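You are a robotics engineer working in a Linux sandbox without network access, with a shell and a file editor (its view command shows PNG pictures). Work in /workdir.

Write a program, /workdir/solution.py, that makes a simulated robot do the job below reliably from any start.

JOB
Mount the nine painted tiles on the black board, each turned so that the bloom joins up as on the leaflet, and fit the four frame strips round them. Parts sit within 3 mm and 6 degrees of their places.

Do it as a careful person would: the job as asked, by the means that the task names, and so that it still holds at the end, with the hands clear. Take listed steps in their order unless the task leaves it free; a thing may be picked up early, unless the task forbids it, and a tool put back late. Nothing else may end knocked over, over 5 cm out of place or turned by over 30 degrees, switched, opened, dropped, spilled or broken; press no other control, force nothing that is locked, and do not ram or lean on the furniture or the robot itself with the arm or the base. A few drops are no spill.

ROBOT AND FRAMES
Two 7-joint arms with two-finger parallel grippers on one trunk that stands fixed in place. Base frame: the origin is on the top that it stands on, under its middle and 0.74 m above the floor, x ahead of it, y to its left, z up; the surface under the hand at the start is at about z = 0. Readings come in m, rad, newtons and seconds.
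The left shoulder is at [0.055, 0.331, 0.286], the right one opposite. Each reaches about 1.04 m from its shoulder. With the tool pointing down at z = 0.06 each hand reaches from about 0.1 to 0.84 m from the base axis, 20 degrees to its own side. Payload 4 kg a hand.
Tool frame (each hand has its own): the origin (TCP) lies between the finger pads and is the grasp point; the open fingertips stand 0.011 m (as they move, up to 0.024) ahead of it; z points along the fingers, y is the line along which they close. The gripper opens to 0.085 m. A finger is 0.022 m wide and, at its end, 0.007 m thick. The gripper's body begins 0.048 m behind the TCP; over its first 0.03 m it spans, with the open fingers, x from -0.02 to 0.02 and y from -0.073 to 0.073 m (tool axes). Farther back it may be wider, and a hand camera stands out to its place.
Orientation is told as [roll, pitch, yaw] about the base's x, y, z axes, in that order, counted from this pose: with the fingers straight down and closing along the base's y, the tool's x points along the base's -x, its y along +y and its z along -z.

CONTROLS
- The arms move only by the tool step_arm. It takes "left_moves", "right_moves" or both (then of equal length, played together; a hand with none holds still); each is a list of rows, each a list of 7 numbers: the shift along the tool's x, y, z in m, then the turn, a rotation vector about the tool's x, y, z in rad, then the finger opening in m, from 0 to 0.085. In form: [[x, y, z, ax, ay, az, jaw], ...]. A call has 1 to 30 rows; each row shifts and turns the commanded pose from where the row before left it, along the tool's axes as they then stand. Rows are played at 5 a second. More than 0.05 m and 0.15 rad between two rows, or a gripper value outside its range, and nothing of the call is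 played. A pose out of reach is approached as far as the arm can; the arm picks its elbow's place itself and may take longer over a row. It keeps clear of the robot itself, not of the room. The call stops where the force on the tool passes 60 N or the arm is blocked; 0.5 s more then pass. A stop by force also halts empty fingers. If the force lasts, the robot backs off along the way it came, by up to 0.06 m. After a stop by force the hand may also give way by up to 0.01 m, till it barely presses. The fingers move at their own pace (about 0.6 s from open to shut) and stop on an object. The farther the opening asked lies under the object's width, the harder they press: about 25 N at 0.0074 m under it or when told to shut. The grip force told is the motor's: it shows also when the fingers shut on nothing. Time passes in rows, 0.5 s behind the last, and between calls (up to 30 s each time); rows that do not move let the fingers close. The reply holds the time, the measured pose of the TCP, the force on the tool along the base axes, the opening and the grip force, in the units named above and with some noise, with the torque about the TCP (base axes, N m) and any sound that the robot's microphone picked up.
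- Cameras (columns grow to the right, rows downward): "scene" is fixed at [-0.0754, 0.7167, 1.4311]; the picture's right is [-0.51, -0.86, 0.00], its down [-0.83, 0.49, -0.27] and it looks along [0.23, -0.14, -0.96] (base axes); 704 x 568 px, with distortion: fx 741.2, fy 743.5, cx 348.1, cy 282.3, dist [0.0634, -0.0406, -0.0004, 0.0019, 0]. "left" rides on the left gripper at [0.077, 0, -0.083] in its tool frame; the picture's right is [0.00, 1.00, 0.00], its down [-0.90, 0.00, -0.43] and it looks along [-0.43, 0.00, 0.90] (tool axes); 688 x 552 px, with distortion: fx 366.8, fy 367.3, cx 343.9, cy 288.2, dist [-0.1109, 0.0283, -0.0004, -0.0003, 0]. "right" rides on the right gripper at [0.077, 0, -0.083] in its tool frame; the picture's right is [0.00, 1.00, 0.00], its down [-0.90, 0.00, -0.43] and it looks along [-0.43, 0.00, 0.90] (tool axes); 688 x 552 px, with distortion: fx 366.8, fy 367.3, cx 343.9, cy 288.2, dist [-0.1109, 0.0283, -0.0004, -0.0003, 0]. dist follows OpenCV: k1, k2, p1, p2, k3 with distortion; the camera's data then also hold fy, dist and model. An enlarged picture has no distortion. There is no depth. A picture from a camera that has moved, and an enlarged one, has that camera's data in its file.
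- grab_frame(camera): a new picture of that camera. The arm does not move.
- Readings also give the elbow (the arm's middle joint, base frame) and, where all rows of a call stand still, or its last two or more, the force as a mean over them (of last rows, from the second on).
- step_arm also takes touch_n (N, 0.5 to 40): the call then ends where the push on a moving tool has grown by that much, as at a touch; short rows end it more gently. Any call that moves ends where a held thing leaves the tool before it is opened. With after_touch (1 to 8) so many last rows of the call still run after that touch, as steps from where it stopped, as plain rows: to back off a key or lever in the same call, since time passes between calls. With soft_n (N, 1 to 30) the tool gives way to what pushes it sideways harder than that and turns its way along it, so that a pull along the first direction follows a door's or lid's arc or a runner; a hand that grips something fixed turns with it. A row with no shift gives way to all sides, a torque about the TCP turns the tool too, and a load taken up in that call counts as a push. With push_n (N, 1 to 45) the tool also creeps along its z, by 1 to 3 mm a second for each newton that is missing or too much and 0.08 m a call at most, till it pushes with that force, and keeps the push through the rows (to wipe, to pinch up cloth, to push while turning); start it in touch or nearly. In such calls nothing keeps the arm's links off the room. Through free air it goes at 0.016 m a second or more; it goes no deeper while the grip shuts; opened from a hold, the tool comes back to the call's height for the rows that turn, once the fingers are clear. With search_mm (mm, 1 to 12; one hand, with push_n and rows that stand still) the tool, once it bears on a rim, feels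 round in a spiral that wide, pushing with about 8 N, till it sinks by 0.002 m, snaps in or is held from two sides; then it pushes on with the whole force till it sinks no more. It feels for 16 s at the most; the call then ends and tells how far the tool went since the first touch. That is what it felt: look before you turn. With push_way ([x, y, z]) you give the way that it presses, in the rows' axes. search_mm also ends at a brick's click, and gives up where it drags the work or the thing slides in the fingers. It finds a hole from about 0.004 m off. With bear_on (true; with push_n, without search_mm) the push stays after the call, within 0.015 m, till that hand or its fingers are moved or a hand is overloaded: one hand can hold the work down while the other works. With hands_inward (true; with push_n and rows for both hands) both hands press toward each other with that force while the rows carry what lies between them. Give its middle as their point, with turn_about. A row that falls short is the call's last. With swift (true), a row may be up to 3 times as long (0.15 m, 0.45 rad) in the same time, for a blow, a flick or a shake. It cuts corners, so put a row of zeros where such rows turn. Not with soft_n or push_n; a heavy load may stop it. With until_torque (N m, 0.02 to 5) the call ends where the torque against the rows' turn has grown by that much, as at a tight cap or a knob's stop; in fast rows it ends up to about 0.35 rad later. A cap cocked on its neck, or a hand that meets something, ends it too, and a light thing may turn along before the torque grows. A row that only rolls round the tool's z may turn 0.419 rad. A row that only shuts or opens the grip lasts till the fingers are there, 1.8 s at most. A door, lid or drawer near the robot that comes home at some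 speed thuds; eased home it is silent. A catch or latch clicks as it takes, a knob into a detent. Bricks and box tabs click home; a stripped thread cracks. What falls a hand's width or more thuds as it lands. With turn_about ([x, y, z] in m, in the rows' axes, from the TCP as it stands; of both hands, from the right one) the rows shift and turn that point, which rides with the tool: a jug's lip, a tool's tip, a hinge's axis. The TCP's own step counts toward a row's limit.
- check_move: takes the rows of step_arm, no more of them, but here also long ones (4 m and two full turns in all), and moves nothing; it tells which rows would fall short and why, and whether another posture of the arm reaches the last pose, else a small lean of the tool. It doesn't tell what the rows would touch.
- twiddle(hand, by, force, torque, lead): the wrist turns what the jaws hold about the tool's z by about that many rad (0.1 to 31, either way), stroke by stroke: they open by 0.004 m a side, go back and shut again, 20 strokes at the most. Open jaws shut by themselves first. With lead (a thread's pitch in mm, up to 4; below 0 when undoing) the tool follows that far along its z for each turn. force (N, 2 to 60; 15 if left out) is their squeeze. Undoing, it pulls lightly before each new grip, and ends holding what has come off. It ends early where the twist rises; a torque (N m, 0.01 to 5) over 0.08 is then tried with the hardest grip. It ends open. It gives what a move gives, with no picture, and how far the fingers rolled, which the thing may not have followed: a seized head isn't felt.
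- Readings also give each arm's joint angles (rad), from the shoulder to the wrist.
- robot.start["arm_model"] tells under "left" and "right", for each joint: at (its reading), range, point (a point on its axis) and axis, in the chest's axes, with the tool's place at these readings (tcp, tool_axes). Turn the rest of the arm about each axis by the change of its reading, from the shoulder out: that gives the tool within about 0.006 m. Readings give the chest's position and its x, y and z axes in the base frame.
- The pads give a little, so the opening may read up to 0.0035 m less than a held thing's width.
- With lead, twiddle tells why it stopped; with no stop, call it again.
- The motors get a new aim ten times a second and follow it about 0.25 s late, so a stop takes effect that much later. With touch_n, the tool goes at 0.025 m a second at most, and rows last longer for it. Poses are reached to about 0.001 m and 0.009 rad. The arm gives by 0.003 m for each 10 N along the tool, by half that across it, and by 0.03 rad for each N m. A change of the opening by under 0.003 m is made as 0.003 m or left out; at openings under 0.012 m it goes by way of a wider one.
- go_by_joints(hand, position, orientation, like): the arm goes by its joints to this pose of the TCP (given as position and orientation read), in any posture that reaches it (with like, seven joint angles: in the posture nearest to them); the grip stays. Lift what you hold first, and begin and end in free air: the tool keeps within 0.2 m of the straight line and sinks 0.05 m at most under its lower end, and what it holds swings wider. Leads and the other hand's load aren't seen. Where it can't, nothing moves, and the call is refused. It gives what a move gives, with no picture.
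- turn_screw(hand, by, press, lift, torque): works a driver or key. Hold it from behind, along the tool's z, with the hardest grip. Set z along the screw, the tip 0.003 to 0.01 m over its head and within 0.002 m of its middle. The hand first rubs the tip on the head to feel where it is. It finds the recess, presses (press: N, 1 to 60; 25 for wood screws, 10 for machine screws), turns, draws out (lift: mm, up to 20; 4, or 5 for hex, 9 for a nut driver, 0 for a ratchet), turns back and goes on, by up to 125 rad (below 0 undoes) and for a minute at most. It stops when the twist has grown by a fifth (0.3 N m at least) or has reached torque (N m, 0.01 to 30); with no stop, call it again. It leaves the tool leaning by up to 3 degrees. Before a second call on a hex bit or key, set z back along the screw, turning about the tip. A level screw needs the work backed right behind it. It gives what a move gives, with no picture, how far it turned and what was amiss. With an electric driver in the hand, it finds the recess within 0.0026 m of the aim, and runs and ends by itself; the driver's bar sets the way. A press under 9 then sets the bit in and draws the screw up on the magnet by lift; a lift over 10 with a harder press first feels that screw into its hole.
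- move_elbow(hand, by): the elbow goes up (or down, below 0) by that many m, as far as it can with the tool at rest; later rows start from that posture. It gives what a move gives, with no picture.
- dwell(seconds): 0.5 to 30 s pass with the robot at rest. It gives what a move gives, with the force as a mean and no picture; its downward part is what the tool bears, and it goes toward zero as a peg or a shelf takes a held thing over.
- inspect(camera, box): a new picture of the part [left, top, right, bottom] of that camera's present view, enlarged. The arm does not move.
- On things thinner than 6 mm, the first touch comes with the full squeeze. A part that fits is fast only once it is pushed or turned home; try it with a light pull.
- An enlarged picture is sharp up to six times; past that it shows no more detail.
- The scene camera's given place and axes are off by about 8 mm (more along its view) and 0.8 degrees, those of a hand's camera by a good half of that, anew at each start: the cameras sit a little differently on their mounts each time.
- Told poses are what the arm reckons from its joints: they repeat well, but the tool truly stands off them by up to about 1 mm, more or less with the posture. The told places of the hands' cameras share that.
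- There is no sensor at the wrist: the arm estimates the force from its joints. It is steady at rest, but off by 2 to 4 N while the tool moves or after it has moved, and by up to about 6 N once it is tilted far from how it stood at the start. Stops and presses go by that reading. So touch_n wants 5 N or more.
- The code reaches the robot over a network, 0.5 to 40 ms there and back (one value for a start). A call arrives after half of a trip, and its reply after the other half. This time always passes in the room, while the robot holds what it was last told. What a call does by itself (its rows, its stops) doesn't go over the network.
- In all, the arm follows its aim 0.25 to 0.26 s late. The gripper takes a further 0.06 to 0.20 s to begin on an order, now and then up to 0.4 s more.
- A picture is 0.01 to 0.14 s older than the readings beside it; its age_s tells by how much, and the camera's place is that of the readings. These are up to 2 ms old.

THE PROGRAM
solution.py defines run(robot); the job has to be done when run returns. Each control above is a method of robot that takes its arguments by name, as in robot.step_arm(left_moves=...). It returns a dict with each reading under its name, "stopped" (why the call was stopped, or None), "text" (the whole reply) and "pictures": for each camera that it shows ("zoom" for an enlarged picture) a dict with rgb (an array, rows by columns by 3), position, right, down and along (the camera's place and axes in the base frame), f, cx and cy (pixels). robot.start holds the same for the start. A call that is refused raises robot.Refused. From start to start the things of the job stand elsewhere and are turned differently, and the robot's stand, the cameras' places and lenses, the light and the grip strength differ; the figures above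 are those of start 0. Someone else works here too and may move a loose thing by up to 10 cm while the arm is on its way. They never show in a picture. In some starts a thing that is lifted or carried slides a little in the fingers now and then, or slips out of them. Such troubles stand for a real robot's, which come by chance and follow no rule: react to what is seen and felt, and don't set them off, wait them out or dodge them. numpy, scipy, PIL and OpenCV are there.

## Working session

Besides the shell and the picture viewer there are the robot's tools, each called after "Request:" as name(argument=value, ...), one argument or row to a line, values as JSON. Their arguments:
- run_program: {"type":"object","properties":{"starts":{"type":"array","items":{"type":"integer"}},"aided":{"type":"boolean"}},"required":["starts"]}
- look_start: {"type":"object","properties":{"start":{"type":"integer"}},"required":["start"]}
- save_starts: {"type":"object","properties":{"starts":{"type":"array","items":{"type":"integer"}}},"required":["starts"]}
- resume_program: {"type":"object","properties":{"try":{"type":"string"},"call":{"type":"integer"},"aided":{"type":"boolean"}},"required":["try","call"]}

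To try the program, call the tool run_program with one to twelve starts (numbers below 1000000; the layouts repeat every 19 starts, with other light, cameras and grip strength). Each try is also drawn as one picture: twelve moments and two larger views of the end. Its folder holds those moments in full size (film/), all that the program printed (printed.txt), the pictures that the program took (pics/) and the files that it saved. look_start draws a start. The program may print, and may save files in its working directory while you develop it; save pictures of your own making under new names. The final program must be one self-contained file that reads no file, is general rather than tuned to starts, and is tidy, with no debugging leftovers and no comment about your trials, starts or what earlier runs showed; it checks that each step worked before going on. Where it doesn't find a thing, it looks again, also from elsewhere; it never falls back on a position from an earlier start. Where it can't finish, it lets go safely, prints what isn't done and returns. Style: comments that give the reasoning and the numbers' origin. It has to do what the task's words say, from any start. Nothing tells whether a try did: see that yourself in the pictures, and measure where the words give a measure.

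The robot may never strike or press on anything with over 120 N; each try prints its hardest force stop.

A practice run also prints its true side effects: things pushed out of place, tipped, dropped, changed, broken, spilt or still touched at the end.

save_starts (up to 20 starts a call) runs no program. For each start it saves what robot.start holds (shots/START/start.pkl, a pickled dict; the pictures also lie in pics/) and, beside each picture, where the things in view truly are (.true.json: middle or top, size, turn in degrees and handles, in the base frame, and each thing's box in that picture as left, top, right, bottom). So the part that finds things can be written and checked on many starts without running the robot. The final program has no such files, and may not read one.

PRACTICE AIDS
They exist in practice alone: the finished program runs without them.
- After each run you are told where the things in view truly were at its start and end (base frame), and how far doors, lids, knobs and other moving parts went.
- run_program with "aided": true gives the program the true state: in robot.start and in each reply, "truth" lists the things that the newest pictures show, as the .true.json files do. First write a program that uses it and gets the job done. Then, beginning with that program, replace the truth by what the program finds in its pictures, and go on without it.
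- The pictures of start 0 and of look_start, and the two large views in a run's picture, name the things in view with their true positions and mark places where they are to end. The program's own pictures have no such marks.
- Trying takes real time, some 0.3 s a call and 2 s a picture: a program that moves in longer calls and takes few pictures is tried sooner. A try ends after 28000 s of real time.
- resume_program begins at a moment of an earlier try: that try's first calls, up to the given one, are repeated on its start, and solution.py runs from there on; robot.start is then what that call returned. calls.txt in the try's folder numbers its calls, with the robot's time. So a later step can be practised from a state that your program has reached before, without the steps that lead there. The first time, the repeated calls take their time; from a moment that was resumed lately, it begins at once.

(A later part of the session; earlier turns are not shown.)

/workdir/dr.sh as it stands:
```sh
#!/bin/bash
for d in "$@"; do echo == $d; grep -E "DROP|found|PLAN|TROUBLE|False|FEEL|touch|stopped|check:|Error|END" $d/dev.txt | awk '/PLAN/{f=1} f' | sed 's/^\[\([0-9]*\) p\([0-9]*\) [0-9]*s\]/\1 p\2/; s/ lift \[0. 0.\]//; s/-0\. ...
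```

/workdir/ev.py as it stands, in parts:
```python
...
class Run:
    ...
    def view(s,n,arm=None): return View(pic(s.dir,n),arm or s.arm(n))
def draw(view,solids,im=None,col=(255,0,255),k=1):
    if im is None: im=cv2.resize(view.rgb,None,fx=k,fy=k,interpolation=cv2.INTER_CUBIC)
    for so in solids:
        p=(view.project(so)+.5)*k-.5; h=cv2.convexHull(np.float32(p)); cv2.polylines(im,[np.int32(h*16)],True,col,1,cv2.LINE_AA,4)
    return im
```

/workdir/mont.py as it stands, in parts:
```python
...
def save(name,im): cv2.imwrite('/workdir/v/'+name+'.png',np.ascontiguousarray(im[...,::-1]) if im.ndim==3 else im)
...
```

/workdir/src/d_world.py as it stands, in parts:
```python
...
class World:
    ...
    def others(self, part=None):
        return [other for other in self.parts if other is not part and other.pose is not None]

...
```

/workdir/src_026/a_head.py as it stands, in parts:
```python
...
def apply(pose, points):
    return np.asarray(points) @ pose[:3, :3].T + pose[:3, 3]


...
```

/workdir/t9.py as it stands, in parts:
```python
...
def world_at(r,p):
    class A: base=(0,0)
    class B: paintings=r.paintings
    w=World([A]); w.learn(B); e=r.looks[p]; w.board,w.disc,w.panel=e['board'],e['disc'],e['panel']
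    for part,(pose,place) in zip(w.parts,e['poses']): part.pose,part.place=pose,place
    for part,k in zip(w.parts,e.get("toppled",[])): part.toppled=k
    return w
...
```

```bash
cd /workdir && sed -i 's/"DROP|found/"FLIP|DROP|found/' dr.sh && W=150 ./dr.sh runs/027_start241 | head -90
```

```text
== runs/027_start241
97 p28 PLAN orange True left (16.0 0 20.2 | 180.0 -38.4 0) 070 None (415.6 217.0 26.0 | -102.8 -90.0 0)
97 p28 FLIPPING orange 2
114 p31   lower -0.4 0.6 0|0 -1 0 > -0.3 0.5 3.8|-1 -1 -2 touch
119 p32 PLAN orange True left (16.0 0 20.2 | 180.0 -38.4 0) 070 None (415.6 217.0 10.0 | -102.8 -90.0 0)
119 p32 FLIPPING orange 1
136 p35   lower -0.1 -0.4 0.5|0 -1 4 > 0 0.9 4.1|0 -1 4 touch
143 p37 found orange 2 (414.9 217.5 10.0 | -102.8 0 0) true(415 218 10 | 77 t180)
143 p37 FLIPPED orange 2 (414.9 217.5 10.0 | -102.8 0 0)
144 p37 PLAN green True left (0.0 0 19.8 | 0 0 0) 070 0 (468.0 87.2 22.5 | -99.8 0 0)
147 p38   track blue False (368.3 481.7 10.0 | -13.2 0 0) true(369 483 10 | -13 t0) m0.98
169 p42 PLAN yellow True left (0.0 0 19.8 | 0 0 0) 070 0 (456.9 21.6 22.5 | -100.0 0 0)
176 p43   lower 0 -0.5 -0.4|1 2 2 > 0.5 0.2 6.1|1 2 5 touch
176 p43 TROUBLE in carry_out a finger touched something beside the tile for row 1, column 2
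180 p44 found yellow 0 (464.0 347.0 10.0 | -78.8 0 0) true(463 346 10 | -79 t0)
184 p45 PLAN orange True left (16.0 0 20.2 | 180.0 -38.4 0) 070 None (415.6 217.0 26.0 | -102.9 -90.0 0)
202 p48   lower 0.5 -0.3 0|6 4 3 > -0.1 -0.3 4.5|6 4 3 touch
207 p49 PLAN orange True left (16.0 0 20.2 | 180.0 -38.4 0) 070 None (415.6 217.0 10.0 | -102.9 -90.0 0)
224 p52   lower 0.3 0.5 -0.5|-5 -2 -3 > -0.6 -0.2 3.4|-3 -2 -4 touch
231 p54 found orange 0 (415.8 216.0 10.0 | -103.7 0 0) true(415 217 10 | -103 t0)
232 p54 PLAN orange True left (16.0 0 20.2 | 180.0 -38.4 0) 070 None (415.6 217.0 26.0 | -103.7 -90.0 0)
232 p54 FLIPPING orange 2
249 p57   lower 0.6 -0.3 0.2|4 -3 5 > -0.4 0.5 4.6|-7 2 -4 touch
256 p59 found orange 1 None 
259 p60 found orange 1 None 
262 p61 found orange 1 None 
266 p62 found orange 1 None 
276 p63 found orange 1 None 
279 p64 found orange 1 None 
282 p65 found orange 1 None 
285 p66 found orange 1 None 
288 p67 found orange 1 (414.7 218.1 26.0 | 75.5 0 0) true(415 217 26 | 76 t90)
288 p67 FLIPPED orange 1 (414.7 218.1 26.0 | 75.5 0 0)
292 p67 PLAN orange True left (20.2 0 16.0 | 0 51.6 0) 070 None (415.6 217.0 10.0 | 75.5 -90.0 0)
312 p70   lower 0 -0.2 0|3 3 4 > 0.5 0.1 4.5|3 3 5 touch
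319 p72 found orange 0 (416.7 215.8 10.0 | -104.6 0 0) true(416 217 10 | -104 t0)
320 p72 PLAN orange True left (16.0 0 20.2 | 180.0 -38.4 0) 070 None (415.6 217.0 26.0 | -104.6 -90.0 0)
320 p72 FLIPPING orange 2
337 p75   lower 0.2 -0.2 0|4 -2 -2 > 0.3 -0.1 4.2|4 -2 -2 touch
344 p77 found orange 1 None 
347 p78 found orange 1 None 
350 p79 found orange 1 None 
354 p80 found orange 1 None 
364 p81 found orange 1 None 
367 p82 found orange 1 None 
370 p83 found orange 1 None 
373 p84 found orange 1 None 
376 p85 found orange 1 (415.5 218.0 26.0 | 75.1 0 0) true(415 217 26 | 75 t90)
376 p85 FLIPPED orange 1 (415.5 218.0 26.0 | 75.1 0 0)
383 p85 PLAN orange True left (20.2 0 16.0 | 0 51.6 0) 070 None (415.6 217.0 10.0 | 75.1 -90.0 0)
400 p88   lower 0 -0.1 0.2|2 0 -1 > -0.2 0.5 4.6|2 -2 -2 touch
407 p90 found orange 0 (416.0 216.5 10.0 | -105.1 0 0) true(415 217 10 | -105 t0)
408 p90 PLAN orange True left (16.0 0 20.2 | 180.0 -38.4 0) 070 None (415.6 217.0 26.0 | -105.1 -90.0 0)
408 p90 FLIPPING orange 2
425 p93   lower 0.2 0.2 -0.0|2 -3 2 > 0.3 -0.4 4.0|-5 0 -5 touch
430 p94 PLAN orange True left (16.0 0 20.2 | 180.0 -38.4 0) 070 None (415.6 217.0 10.0 | -105.1 -90.0 0)
430 p94 FLIPPING orange 1
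447 p97   lower 0.1 -0.1 -0.3|2 -2 3 > -0.2 -0.8 3.3|4 -2 5 touch
454 p99 found orange 2 (415.5 215.8 10.0 | 165.3 0 0) 
454 p99 FLIPPED orange 2 (415.5 215.8 10.0 | 165.3 0 0)
454 p99 PLAN orange True None
455 p99 PLAN yellow True left (0.0 0 19.8 | 180.0 0 0) 070 0 (456.9 21.2 22.5 | -99.9 0 0)
478 p104 PLAN orange True None
479 p104 PLAN orange False left (0.0 0 19.8 | 0 0 0) 070 None (415.6 266.3 10.0 | 100.8 0 0)
496 p107   lower -0.5 -0.1 0.2|-3 0 4 > -0.3 -0.3 3.2|-3 0 4 touch
503 p109 found orange 2 (412.3 265.3 10.0 | -169.5 0 0) true(412 266 10 | 11 t180)
504 p109 PLAN orange True left (-16.0 0 20.2 | 0 -38.4 0) 070 None (415.6 266.3 26.0 | -105.0 90.0 0)
521 p112   lower -0.1 0 0.2|0 0 3 > -0.4 0.2 4.3|0 0 3 touch
526 p113 PLAN orange True left (16.0 0 20.2 | 180.0 -38.4 0) 070 None (415.6 266.3 10.0 | 75.0 -90.0 0)
543 p116   lower 0 -0.1 0.1|-1 -1 -5 > 0.1 -0.4 3.4|7 1 5 touch
550 p118 found orange 0 (416.9 265.8 10.0 | -105.2 0 0) true(415 266 10 | -105 t0)
551 p118 PLAN orange True left (0.0 0 19.8 | 0 0 0) 070 0 (445.5 -43.8 22.5 | -99.9 0 0)
590 p125 INDUCED DROP strip1 board (255.5 -34.6 62.0 | -10.1 0 0)
594 p126 found strip1 0 (247.6 -29.9 23.3 | 165.5 7.2 -0.0) true(248 -29 23 | -14 t6)
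598 p127 PLAN strip1 True left (20.0 0 24.5 | 180.0 0 0) 036 2 (280.5 52.3 23.5 | 80.1 0 0)
641 p135 INDUCED DROP strip2 board (368.0 0.5 62.0 | 141.5 0 0)
645 p136 found strip2 0 (366.6 1.3 46.0 | 141.7 0 0) true(366 1 45 | 142 t1)
648 p137   track orange False (445.6 -42.8 22.5 | -99.8 0 0) true(445 -44 23 | -100 t0) m0.59
651 p138   track orange False (445.6 -42.7 22.5 | -99.8 0 0) true(445 -44 23 | -100 t0) m0.64
654 p139   track orange False (445.3 -42.7 22.5 | -99.8 0 0) true(445 -44 23 | -100 t0) m0.61
658 p140   track orange False (445.5 -42.8 22.5 | -99.8 0 0) true(445 -44 23 | -100 t0) m0.63
663 p141   track orange False (445.5 -43.8 22.5 | -99.9 0 0) true(445 -44 23 | -100 t0) m0.63
666 p142   track orange False (445.6 -44.0 22.5 | -99.9 0 0) true(445 -44 23 | -100 t0) m0.58
669 p143   track orange False (445.4 -43.7 22.5 | -99.9 0 0) true(445 -44 23 | -100 t0) m0.61
673 p144   track orange False (445.4 -44.0 22.5 | -99.9 0 0) true(445 -44 23 | -100 t0) m0.62
676 p145 found orange 0 None 
680 p146 found orange 0 None 
683 p147 found orange 0 None 
686 p148 found orange 0 None 
694 p149 found orange 0 None 
```

View /workdir/runs/027_start241/film.png

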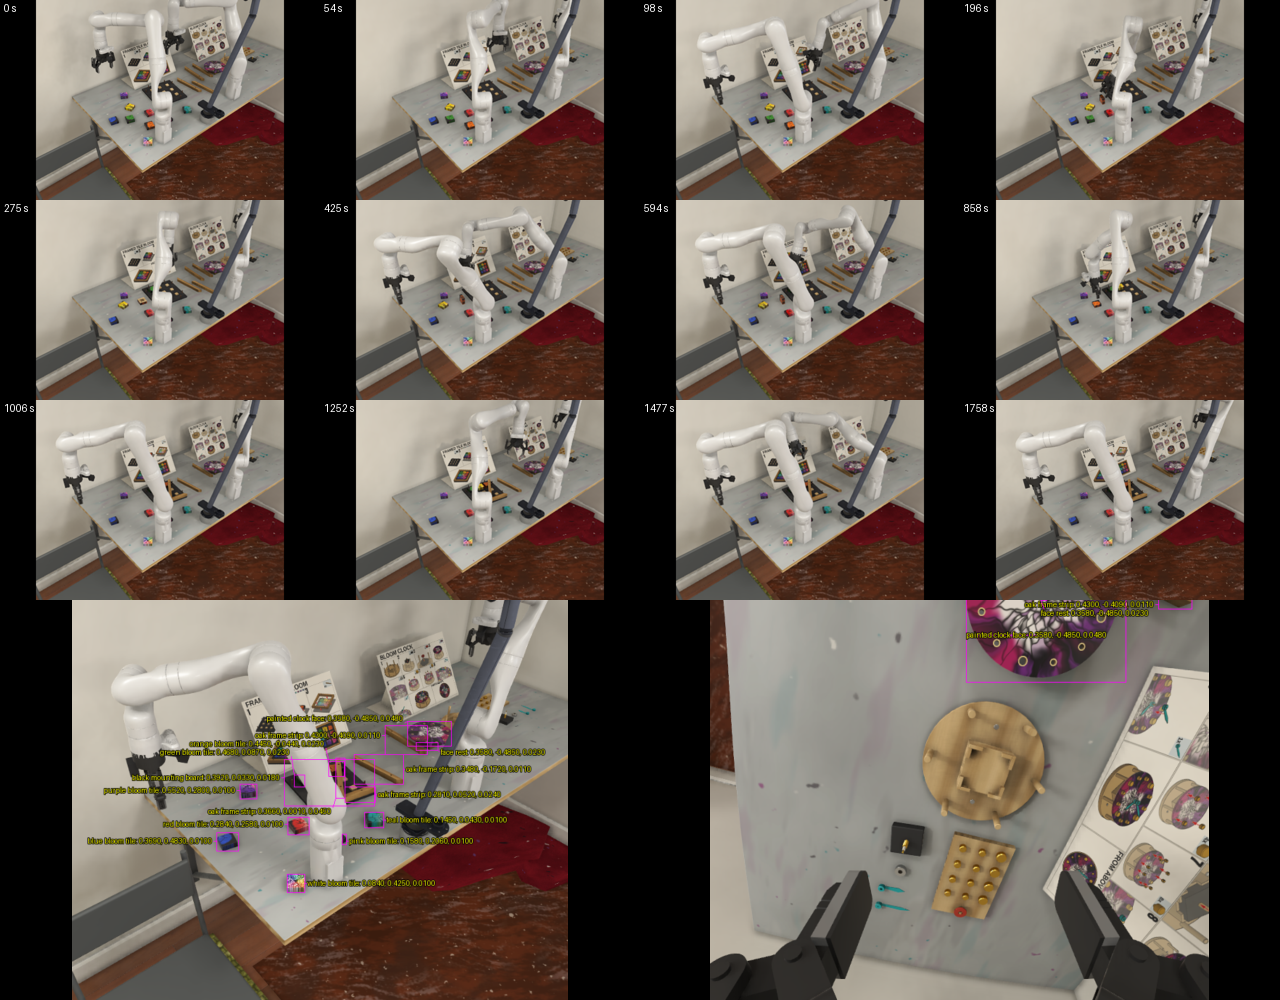

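```bash
cd /workdir && W=170 ./dr.sh runs/027_start243 | grep -v "lower.*touch" | grep -v "found orange 1 None" | cut -c1-150 | head -90
```

```text
== runs/027_start243
105 p28 PLAN orange True left (20.2 0 16.0 | 0 51.6 0) 070 None (139.9 -96.9 26.0 | 23.8 -90.0 0)
105 p28 FLIPPING orange 2
110 p29   track yellow False (215.9 193.1 10.0 | 64.8 0 0) true(217 193 10 | 65 t0) [9, 7]/[72, 32]
119 p30   stopped: stopped in row 7 (left hand): the held thing left the tool; the commanded p [[-0.3, 0.4, 1.5]]
119 p30 TROUBLE in follow the left arm did not arrive: stopped in row 7 (left hand): the held thing left the tool; the commanded pose is now the measu
123 p31 found orange 0 (146.5 168.1 10.0 | 11.6 0 0) true(147 167 10 | 12 t0)
127 p32 PLAN orange True left (20.2 0 16.0 | 0 51.6 0) 070 None (163.8 -96.9 26.0 | 33.1 -90.0 0)
127 p32 FLIPPING orange 2
129 p33   track yellow False (215.9 193.1 10.0 | 64.8 0 0) true(217 193 10 | 65 t0) [215, 188, 160]/[222, 207, 160]
184 p45 found orange 1 (163.0 -96.5 26.0 | -146.9 0 0) true(163 -97 26 | -147 t90)
184 p45 FLIPPED orange 1 (163.0 -96.5 26.0 | -146.9 0 0)
185 p45 PLAN green True right (0.0 0 19.8 | 0 0 0) 070 0 (444.0 9.9 22.8 | -88.0 0 0)
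187 p46   track yellow False (215.9 193.1 10.0 | 64.8 0 0) true(217 193 10 | 65 t0) m0.98
209 p50 PLAN yellow True right (0.0 0 19.8 | 180.0 0 0) 070 0 (447.0 -55.5 22.8 | -88.0 0 0)
235 p55 PLAN orange True left (16.0 0 20.2 | 180.0 -38.4 0) 070 None (163.8 -96.9 10.0 | -146.9 -90.0 0)
263 p60 found orange 0 (162.9 -95.9 10.0 | 32.4 0 0) true(163 -96 10 | 33 t0)
264 p60 PLAN orange True left (16.0 0 20.2 | 180.0 -38.4 0) 070 None (163.8 -96.9 26.0 | 32.4 -90.0 0)
264 p60 FLIPPING orange 2
318 p73 found orange 1 (163.2 -96.9 26.0 | -147.6 0 0) true(163 -97 26 | -148 t90)
318 p73 FLIPPED orange 1 (163.2 -96.9 26.0 | -147.6 0 0)
321 p73 PLAN orange True left (16.0 0 20.2 | 180.0 -38.4 0) 070 None (163.8 -96.9 10.0 | -147.6 -90.0 0)
349 p78 found orange 0 (163.4 -95.5 17.2 | 31.3 -9.8 5.7) true(163 -98 10 | 32 t0)
350 p78 PLAN orange True left (0.0 0 19.8 | 0 0 0) 070 None (163.8 -146.3 10.0 | 9.8 0 0)
350 p78 FLIPPING orange 2
374 p83 found orange 2 None 
377 p84 found orange 0 (164.2 -145.8 10.0 | 9.0 0 0) true(164 -147 10 | 10 t0)
377 p84 FLIPPED orange 0 (164.2 -145.8 10.0 | 9.0 0 0)
378 p84 PLAN orange True left (0.0 0 19.8 | 0 0 0) 070 0 (449.5 -121.4 22.8 | -88.0 0 0)
418 p91 INDUCED DROP strip1 board (243.5 -125.6 62.0 | -21.3 0 0)
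422 p92 found strip1 1 (247.2 -151.2 9.0 | -1.6 0 0) true(237 -149 20 | -1 t90)
431 p93 PLAN strip2 True right (0.0 0 24.5 | 0 0 0) 036 3 (384.3 -171.0 23.8 | -178.1 0 0)
469 p100 INDUCED DROP strip3 board (357.2 -90.1 62.0 | 149.3 0 0)
473 p101 found strip3 0 (358.5 -92.7 43.8 | 155.6 0 0) true(354 -91 37 | 156 t6)
477 p102 PLAN strip3 True right (0.0 0 24.5 | 180.0 0 0) 036 2 (268.1 -61.5 23.8 | 92.0 0 0)
500 p107   FEEL None
510 p108 INDUCED DROP strip3 part (265.4 -132.8 62.0 | 48.6 0 0)
514 p109 found strip3 -1 (242.7 -113.0 27.0 | 46.6 0 0) true(244 -113 34 | 47 t100)
517 p110   board False (381.1 -57.7 -0.2 | -88.0 0 0) true(373 -62 18 | -87 t0) [25, 11, 0]/[151, 112, 104]
523 p110 PLAN strip3 True left (20.0 0 28.3 | 0 0 0) 040 None (187.7 -220.3 9.0 | -17.8 0 0)
530 p111 PLAN strip3 True left (0.0 0 28.3 | 0 0 0) 040 None (163.8 -220.3 9.0 | -17.5 0 0)
533 p112 PLAN strip3 True left (0.0 0 28.3 | 0 0 0) 040 None (187.7 -220.3 9.0 | -17.5 0 0)
535 p113   track strip1 False (249.4 -153.8 9.0 | -0.2 0 0) true(232 -155 20 | -1 t90) [74, 0]/[100, 29]
557 p117 found strip3 -1 (188.3 -220.9 9.0 | -17.0 0 0) true(188 -221 9 | -17 t90)
564 p117 PLAN strip4 True right (0.0 0 24.5 | 0 0 0) 036 2 (260.9 -67.4 24.0 | 92.9 0 0) lift [0.028 028]
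585 p121   stopped: stopped in row 2 (right hand): it sank and bears again, or is held from two [[0.2, -1.8, 1.7]]
585 p121   FEEL stopped in row 2 (right hand): it sank and bears again, or is held from two sides; the commanded pose is now the measured one
593 p122 INDUCED DROP strip4 board (265.7 -115.5 62.0 | 95.6 0 57.3)
597 p123 found strip4 0 None 
600 p124 found strip4 0 None 
604 p125 found strip4 -1 (234.5 -128.0 27.0 | 90.7 0 0) true(234 -117 33 | 91 t96)
608 p126 PLAN strip4 True right (20.0 0 28.3 | 180.0 0 0) 040 None (378.9 -319.0 9.0 | 90.7 0 0)
610 p127   track strip4 False (234.5 -128.0 27.0 | 90.7 0 0) true(234 -117 33 | 91 t96) [71, 0]/[108, 16]
613 p128 found strip4 -1 (234.2 -122.3 27.0 | 90.7 0 0) true(234 -117 33 | 91 t96)
614 p128 PLAN strip4 True right (20.0 0 28.3 | 180.0 0 0) 040 None (378.9 -319.0 9.0 | 90.7 0 0)
616 p129   track strip4 False (234.2 -122.3 27.0 | 90.7 0 0) true(234 -117 33 | 91 t96) [67, 0]/[108, 16]
619 p130 found strip4 -1 (234.4 -122.0 27.0 | 90.7 0 0) true(234 -117 33 | 91 t96)
620 p130 PLAN strip4 True right (20.0 0 28.3 | 180.0 0 0) 040 None (378.9 -319.0 9.0 | 90.7 0 0)
622 p131   track strip4 False (234.4 -122.0 27.0 | 90.7 0 0) true(234 -117 33 | 91 t96) [68, 0]/[108, 16]
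625 p132 found strip4 -1 (234.4 -121.8 27.0 | 90.7 0 0) true(234 -117 33 | 91 t96)
626 p132 PLAN strip4 True right (20.0 0 28.3 | 180.0 0 0) 040 None (378.9 -319.0 9.0 | 90.7 0 0)
628 p133   track strip4 False (234.4 -121.8 27.0 | 90.7 0 0) true(234 -117 33 | 91 t96) [72, 0]/[107, 16]
631 p134 found strip4 -1 (234.4 -122.0 27.0 | 90.6 0 0) true(234 -117 33 | 91 t96)
632 p134 PLAN strip4 True right (20.0 0 28.3 | 180.0 0 0) 040 None (378.9 -319.0 9.0 | 90.6 0 0)
634 p135   track strip4 False (234.4 -122.0 27.0 | 90.6 0 0) true(234 -117 33 | 91 t96) [70, 0]/[108, 16]
637 p136 found strip4 -1 (234.1 -121.9 27.0 | 90.6 0 0) true(234 -117 33 | 91 t96)
638 p136 PLAN strip4 True right (20.0 0 28.3 | 180.0 0 0) 040 None (378.9 -319.0 9.0 | 90.6 0 0)
640 p137   track strip4 False (234.1 -121.9 27.0 | 90.6 0 0) true(234 -117 33 | 91 t96) [62, 0]/[107, 16]
643 p138 found strip4 1 (234.2 -121.9 27.0 | 90.7 0 0) true(234 -117 33 | 91 t96)
644 p138 PLAN strip4 True right (20.0 0 28.3 | 180.0 0 0) 040 None (378.9 -319.0 9.0 | 90.7 0 0)
646 p139   track strip1 False (249.4 -153.8 9.0 | -0.2 0 0) true(228 -157 20 | 2 t90) [8, 4]/[98, 23]
647 p139 PLAN strip4 True right (0.0 0 28.3 | 180.0 0 0) 040 None (378.9 -319.0 9.0 | 90.6 0 0)
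649 p140   track strip4 False (233.6 -81.3 27.6 | 90.6 10.7 -1.1) true(234 -117 33 | 91 t96) [49, 2]/[85, 24]
652 p141 found strip4 1 (234.4 -117.2 27.0 | 90.9 0 0) true(234 -117 33 | 91 t96)
653 p141 PLAN strip4 True right (0.0 0 28.3 | 180.0 0 0) 040 None (378.9 -319.0 9.0 | 90.9 0 0)
655 p142   track strip1 False (249.4 -153.8 9.0 | -0.2 0 0) true(228 -157 20 | 2 t90) [50, 0]/[93, 10]
656 p142 PLAN strip4 True right (0.0 0 28.3 | 180.0 0 0) 040 None (378.9 -319.0 9.0 | 90.6 0 0)
658 p143   track strip4 False (233.6 -81.7 27.9 | 90.6 10.1 -0.4) true(234 -117 33 | 91 t96) [51, 2]/[86, 24]
661 p144 found strip4 -1 (234.2 -119.3 27.0 | 90.7 0 0) true(234 -117 33 | 91 t96)
662 p144 PLAN strip4 True right (0.0 0 28.3 | 180.0 0 0) 034 None (378.9 -319.0 9.0 | 90.7 0 0)
664 p145   track strip4 False (234.2 -119.3 27.0 | 90.7 0 0) true(234 -117 33 | 91 t96) [61, 0]/[109, 16]
667 p146 found strip4 -1 (234.1 -121.9 27.0 | 90.7 0 0) true(234 -117 33 | 91 t96)
668 p146 PLAN strip4 True right (20.0 0 28.3 | 180.0 0 0) 040 None (378.9 -319.0 9.0 | 90.7 0 0)
670 p147   track strip4 False (234.1 -121.9 27.0 | 90.7 0 0) true(234 -117 33 | 91 t96) [71, 0]/[107, 16]
673 p148 found strip4 1 (234.4 -122.0 27.0 | 90.8 0 0) true(234 -117 33 | 91 t96)
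674 p148 PLAN strip4 True right (20.0 0 28.3 | 180.0 0 0) 040 None (378.9 -319.0 9.0 | 90.8 0 0)
676 p149   track strip1 False (249.4 -153.8 9.0 | -0.2 0 0) true(228 -157 20 | 2 t90) [54, 0]/[75, 16]
677 p149 PLAN strip4 True right (0.0 0 28.3 | 180.0 0 0) 040 None (378.9 -319.0 9.0 | 90.6 0 0)
679 p150   track strip4 False (233.9 -81.4 27.3 | 90.6 10.5 -1.0) true(234 -117 33 | 91 t96) [50, 2]/[85, 24]
682 p151 found strip4 -1 (234.3 -119.6 27.0 | 90.7 0 0) true(234 -117 33 | 91 t96)
```

```bash
cd /workdir && cat > t26.py <<'E'
from t9 import *
r=Run(sys.argv[1]); ims=[]
for p in map(int,sys.argv[2:]):
    v=r.view(p); q=min(k for k in r.looks if k>p) if p<max(r.looks) else p; w=world_at(r,q)
    im=draw(v,[apply(o.pose,o.body) for o in w.others() if o.place is None]); cv2.putText(im,str(p),(50,70),0,1,(255,255,0),2)
    ims.append(cv2.resize(im[40:-40,40:-40],(620,497),interpolation=cv2.INTER_AREA))
while len(ims)%2: ims.append(ims[0]*0)
save('m',np.vstack([np.hstack(ims[i:i+2]) for i in range(0,len(ims),2)]))
E
python3 t26.py 027_start243 92 101 125 127
```

```text
(no output)
```

View /workdir/v/m.png

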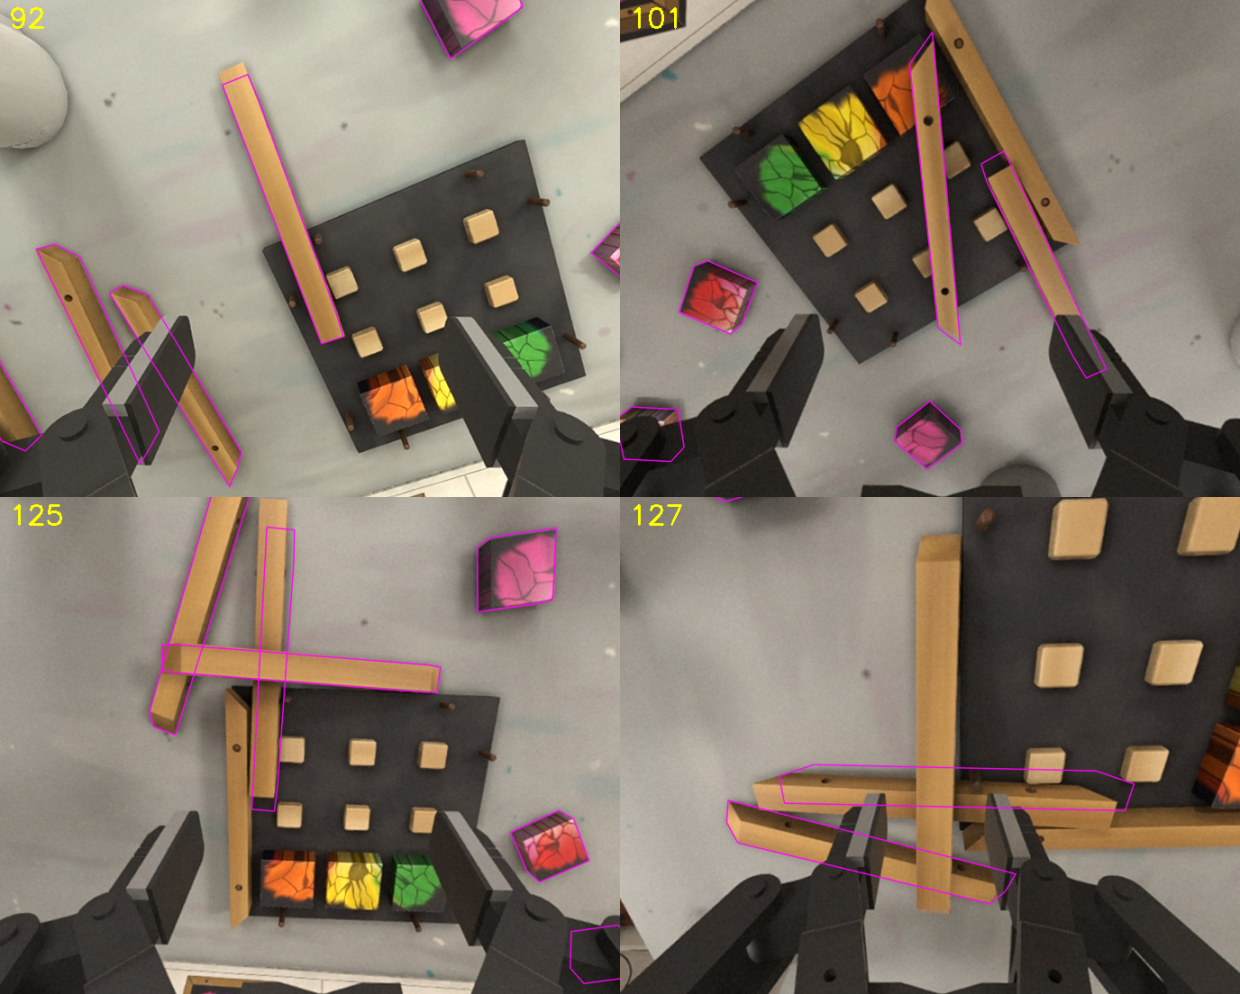

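```bash
cd /workdir && grep -E " p(10[2-9]|110|11[7-9]|12[0-2]) " runs/027_start243/dev.txt | cut -c1-190
```

```text
[476 p102 426s]   board True (381.0 -57.6 -0.2 | -88.0 -0.0 0.0) true(380 -58 18 | -88 t0) [148, 80, 105]/[150, 102, 113]
[476 p102 426s]   track green True (444.9 11.8 23.0 | -87.8 -0.0 0.0) true(443 11 23 | -88 t0) m0.97
[476 p102 426s]   SEAT green True ['(-1.2 0.2 0.2 | 0.2 -0.0 0.0)']
[476 p102 426s]   track yellow True (447.2 -55.2 23.0 | -88.1 -0.0 0.0) true(446 -56 23 | -88 t0) m0.86
[476 p102 426s]   SEAT yellow True ['(-0.1 0.2 0.2 | -0.0 -0.0 0.0)']
[476 p102 426s]   SEAT orange True ['(0.0 0.0 0.0 | 0.0 -0.0 0.0)']
[476 p102 426s]   track strip2 True (384.4 -170.3 24.0 | -177.9 -0.0 0.0) true(384 -171 24 | -178 t0) [100, 32]/[100, 32]
[476 p102 426s]   SEAT strip2 True ['(0.6 -0.2 0.2 | 0.2 -0.0 0.0)']
[477 p102 427s] PLAN strip3 True right (0.0 0.0 24.5 | 180.0 -0.0 0.0) 0.036 2 (268.1 -61.5 23.8 | 92.0 -0.0 0.0) lift [0. 0.]
[479 p103 429s]   track strip3 True (354.3 -91.1 35.8 | 155.6 6.0 -0.2) true(354 -91 37 | 156 t6) [76, 16]/[99, 16]
[480 p103 430s] PLAN strip3 True right (0.0 0.0 24.5 | 180.0 -0.0 0.0) 0.036 2 (268.1 -61.5 23.8 | 92.0 -0.0 0.0) lift [0. 0.]
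[482 p104 431s]   track strip3 True (354.9 -90.9 36.0 | 155.6 5.6 -0.5) true(354 -91 37 | 156 t6) [69, 16]/[92, 16]
[487 p104 433s]   lower -0.0 -0.3 -0.4|0 0 1 > 0.3 -0.1 0.2|0 0 1 
[490 p105 435s]   inhand (354.3 -90.7 60.1 | 155.5 5.0 -0.6) true(354 -91 60 | 156 t5) g (-0.5 -0.3 23.2 | -179.9 -0.6 -0.0) [60, 32]/[76, 32]
[492 p106 437s]   inhand (223.4 -63.1 68.5 | 92.2 0.1 0.3) true(223 -64 68 | 92 t0) g (-0.6 -0.3 23.1 | 180.0 -0.5 -0.1) [72, 32]/[78, 32]
[492 p106 437s]   board True (381.1 -57.7 -0.2 | -88.0 -0.0 0.0) true(380 -58 18 | -88 t0) [0, 152, 50]/[0, 181, 53]
[498 p106 440s]   lower -0.4 0.3 0.3|-2 -3 2 > 0.1 1.3 10.5|-3 -9 7 touch
[499 p107 440s]   inhand (268.3 -60.9 35.5 | 91.8 5.1 -0.4) true(268 -61 35 | 92 t5) g (-2.1 -0.2 22.9 | 180.0 4.1 -0.1) [58, 32]/[66, 32]
[500 p107 447s]   FEEL None
[502 p108 448s]   inhand (261.8 -66.3 34.8 | 92.6 5.6 0.1) true(261 -67 35 | 93 t5) g (-2.4 -0.2 23.0 | 179.9 5.2 -0.0) [61, 32]/[68, 32]
[510 p108 452s] INDUCED DROP strip3 part (265.4 -132.8 62.0 | 48.6 0.0 0.0)
[510 p108 452s] TROUBLE in carry_out induced drop
[514 p109 457s] found strip3 -1 (242.7 -113.0 27.0 | 46.6 -0.0 0.0) true(244 -113 34 | 47 t100)
[517 p110 459s]   board False (381.1 -57.7 -0.2 | -88.0 -0.0 0.0) true(373 -62 18 | -87 t0) [25, 11, 0]/[151, 112, 104]
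[517 p110 459s]   board True (373.8 -61.8 0.0 | -87.1 -0.0 0.0) true(373 -62 18 | -87 t0) [148, 96, 86]/[151, 108, 96]
[517 p110 460s]   track green True (436.8 8.5 23.0 | -87.3 -0.0 0.0) true(435 7 23 | -87 t0) m0.97
[517 p110 460s]   SEAT green True ['(-1.0 0.5 0.0 | -0.1 -0.0 0.0)']
[517 p110 460s]   track yellow True (440.2 -58.1 23.0 | -87.2 -0.0 0.0) true(439 -59 23 | -87 t0) m0.91
[517 p110 460s]   SEAT yellow True ['(-0.3 0.5 0.0 | -0.1 -0.0 0.0)']
[517 p110 460s]   SEAT orange True ['(0.0 0.0 0.0 | -0.0 -0.0 0.0)']
[517 p110 460s]   track strip2 True (379.8 -174.3 24.0 | -176.9 -0.0 0.0) true(379 -175 24 | -177 t0) [78, 32]/[83, 32]
[517 p110 460s]   SEAT strip2 True ['(-0.4 -0.3 0.0 | 0.2 -0.0 0.0)']
[523 p110 470s] PLAN strip3 True left (20.0 0.0 28.3 | 0.0 -0.0 0.0) 0.040 None (187.7 -220.3 9.0 | -17.8 -0.0 0.0) lift [0. 0.]
[557 p117 503s] found strip3 -1 (188.3 -220.9 9.0 | -17.0 -0.0 0.0) true(188 -221 9 | -17 t90)
[564 p117 507s] PLAN strip4 True right (0.0 0.0 24.5 | 0.0 -0.0 0.0) 0.036 2 (260.9 -67.4 24.0 | 92.9 -0.0 0.0) lift [0.028 0.028]
[567 p118 511s]   track strip4 True (249.0 -498.4 11.0 | -5.5 -0.0 0.0) true(248 -499 11 | -6 t0) [102, 32]/[120, 32]
[572 p118 513s]   lower 0.2 -1.0 -0.3|0 4 2 > 0.3 0.0 -0.3|0 4 0 
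[575 p119 515s]   inhand (277.1 -470.3 59.2 | -5.4 -0.1 0.1) true(276 -471 59 | -5 t0) g (0.7 0.2 23.7 | -0.0 0.2 -0.0) [66, 32]/[76, 32]
[577 p120 518s]   inhand (217.4 -69.3 65.5 | 92.6 0.0 0.3) true(216 -69 65 | 93 t0) g (0.5 0.2 25.4 | -0.0 0.1 -0.0) [64, 31]/[77, 32]
[577 p120 518s]   board True (374.0 -61.9 0.0 | -87.1 -0.0 0.0) true(373 -62 18 | -87 t0) [23, 147, 20]/[25, 173, 27]
[583 p120 522s]   lower 0.1 0.3 -0.0|3 0 -2 > -0.1 0.3 10.2|5 5 -2 touch
[584 p121 522s]   inhand (261.1 -67.4 35.4 | 93.1 5.4 -0.3) true(260 -68 35 | 93 t5) g (-1.5 0.2 25.0 | -0.0 -5.0 0.1) [76, 32]/[77, 32]
[585 p121 528s]   stopped: stopped in row 2 (right hand): it sank and bears again, or is held from two [[0.2, -1.8, 1.7]]
[585 p121 528s]   FEEL stopped in row 2 (right hand): it sank and bears again, or is held from two sides; the commanded pose is now the measured one
[587 p122 529s]   inhand (261.5 -67.8 36.0 | 92.5 5.6 0.2) true(260 -68 35 | 92 t5) g (-1.8 0.2 24.8 | -0.3 -5.7 0.1) [75, 32]/[75, 32]
[593 p122 533s] INDUCED DROP strip4 board (265.7 -115.5 62.0 | 95.6 0.0 57.3)
[593 p122 533s] TROUBLE in carry_out induced drop
```

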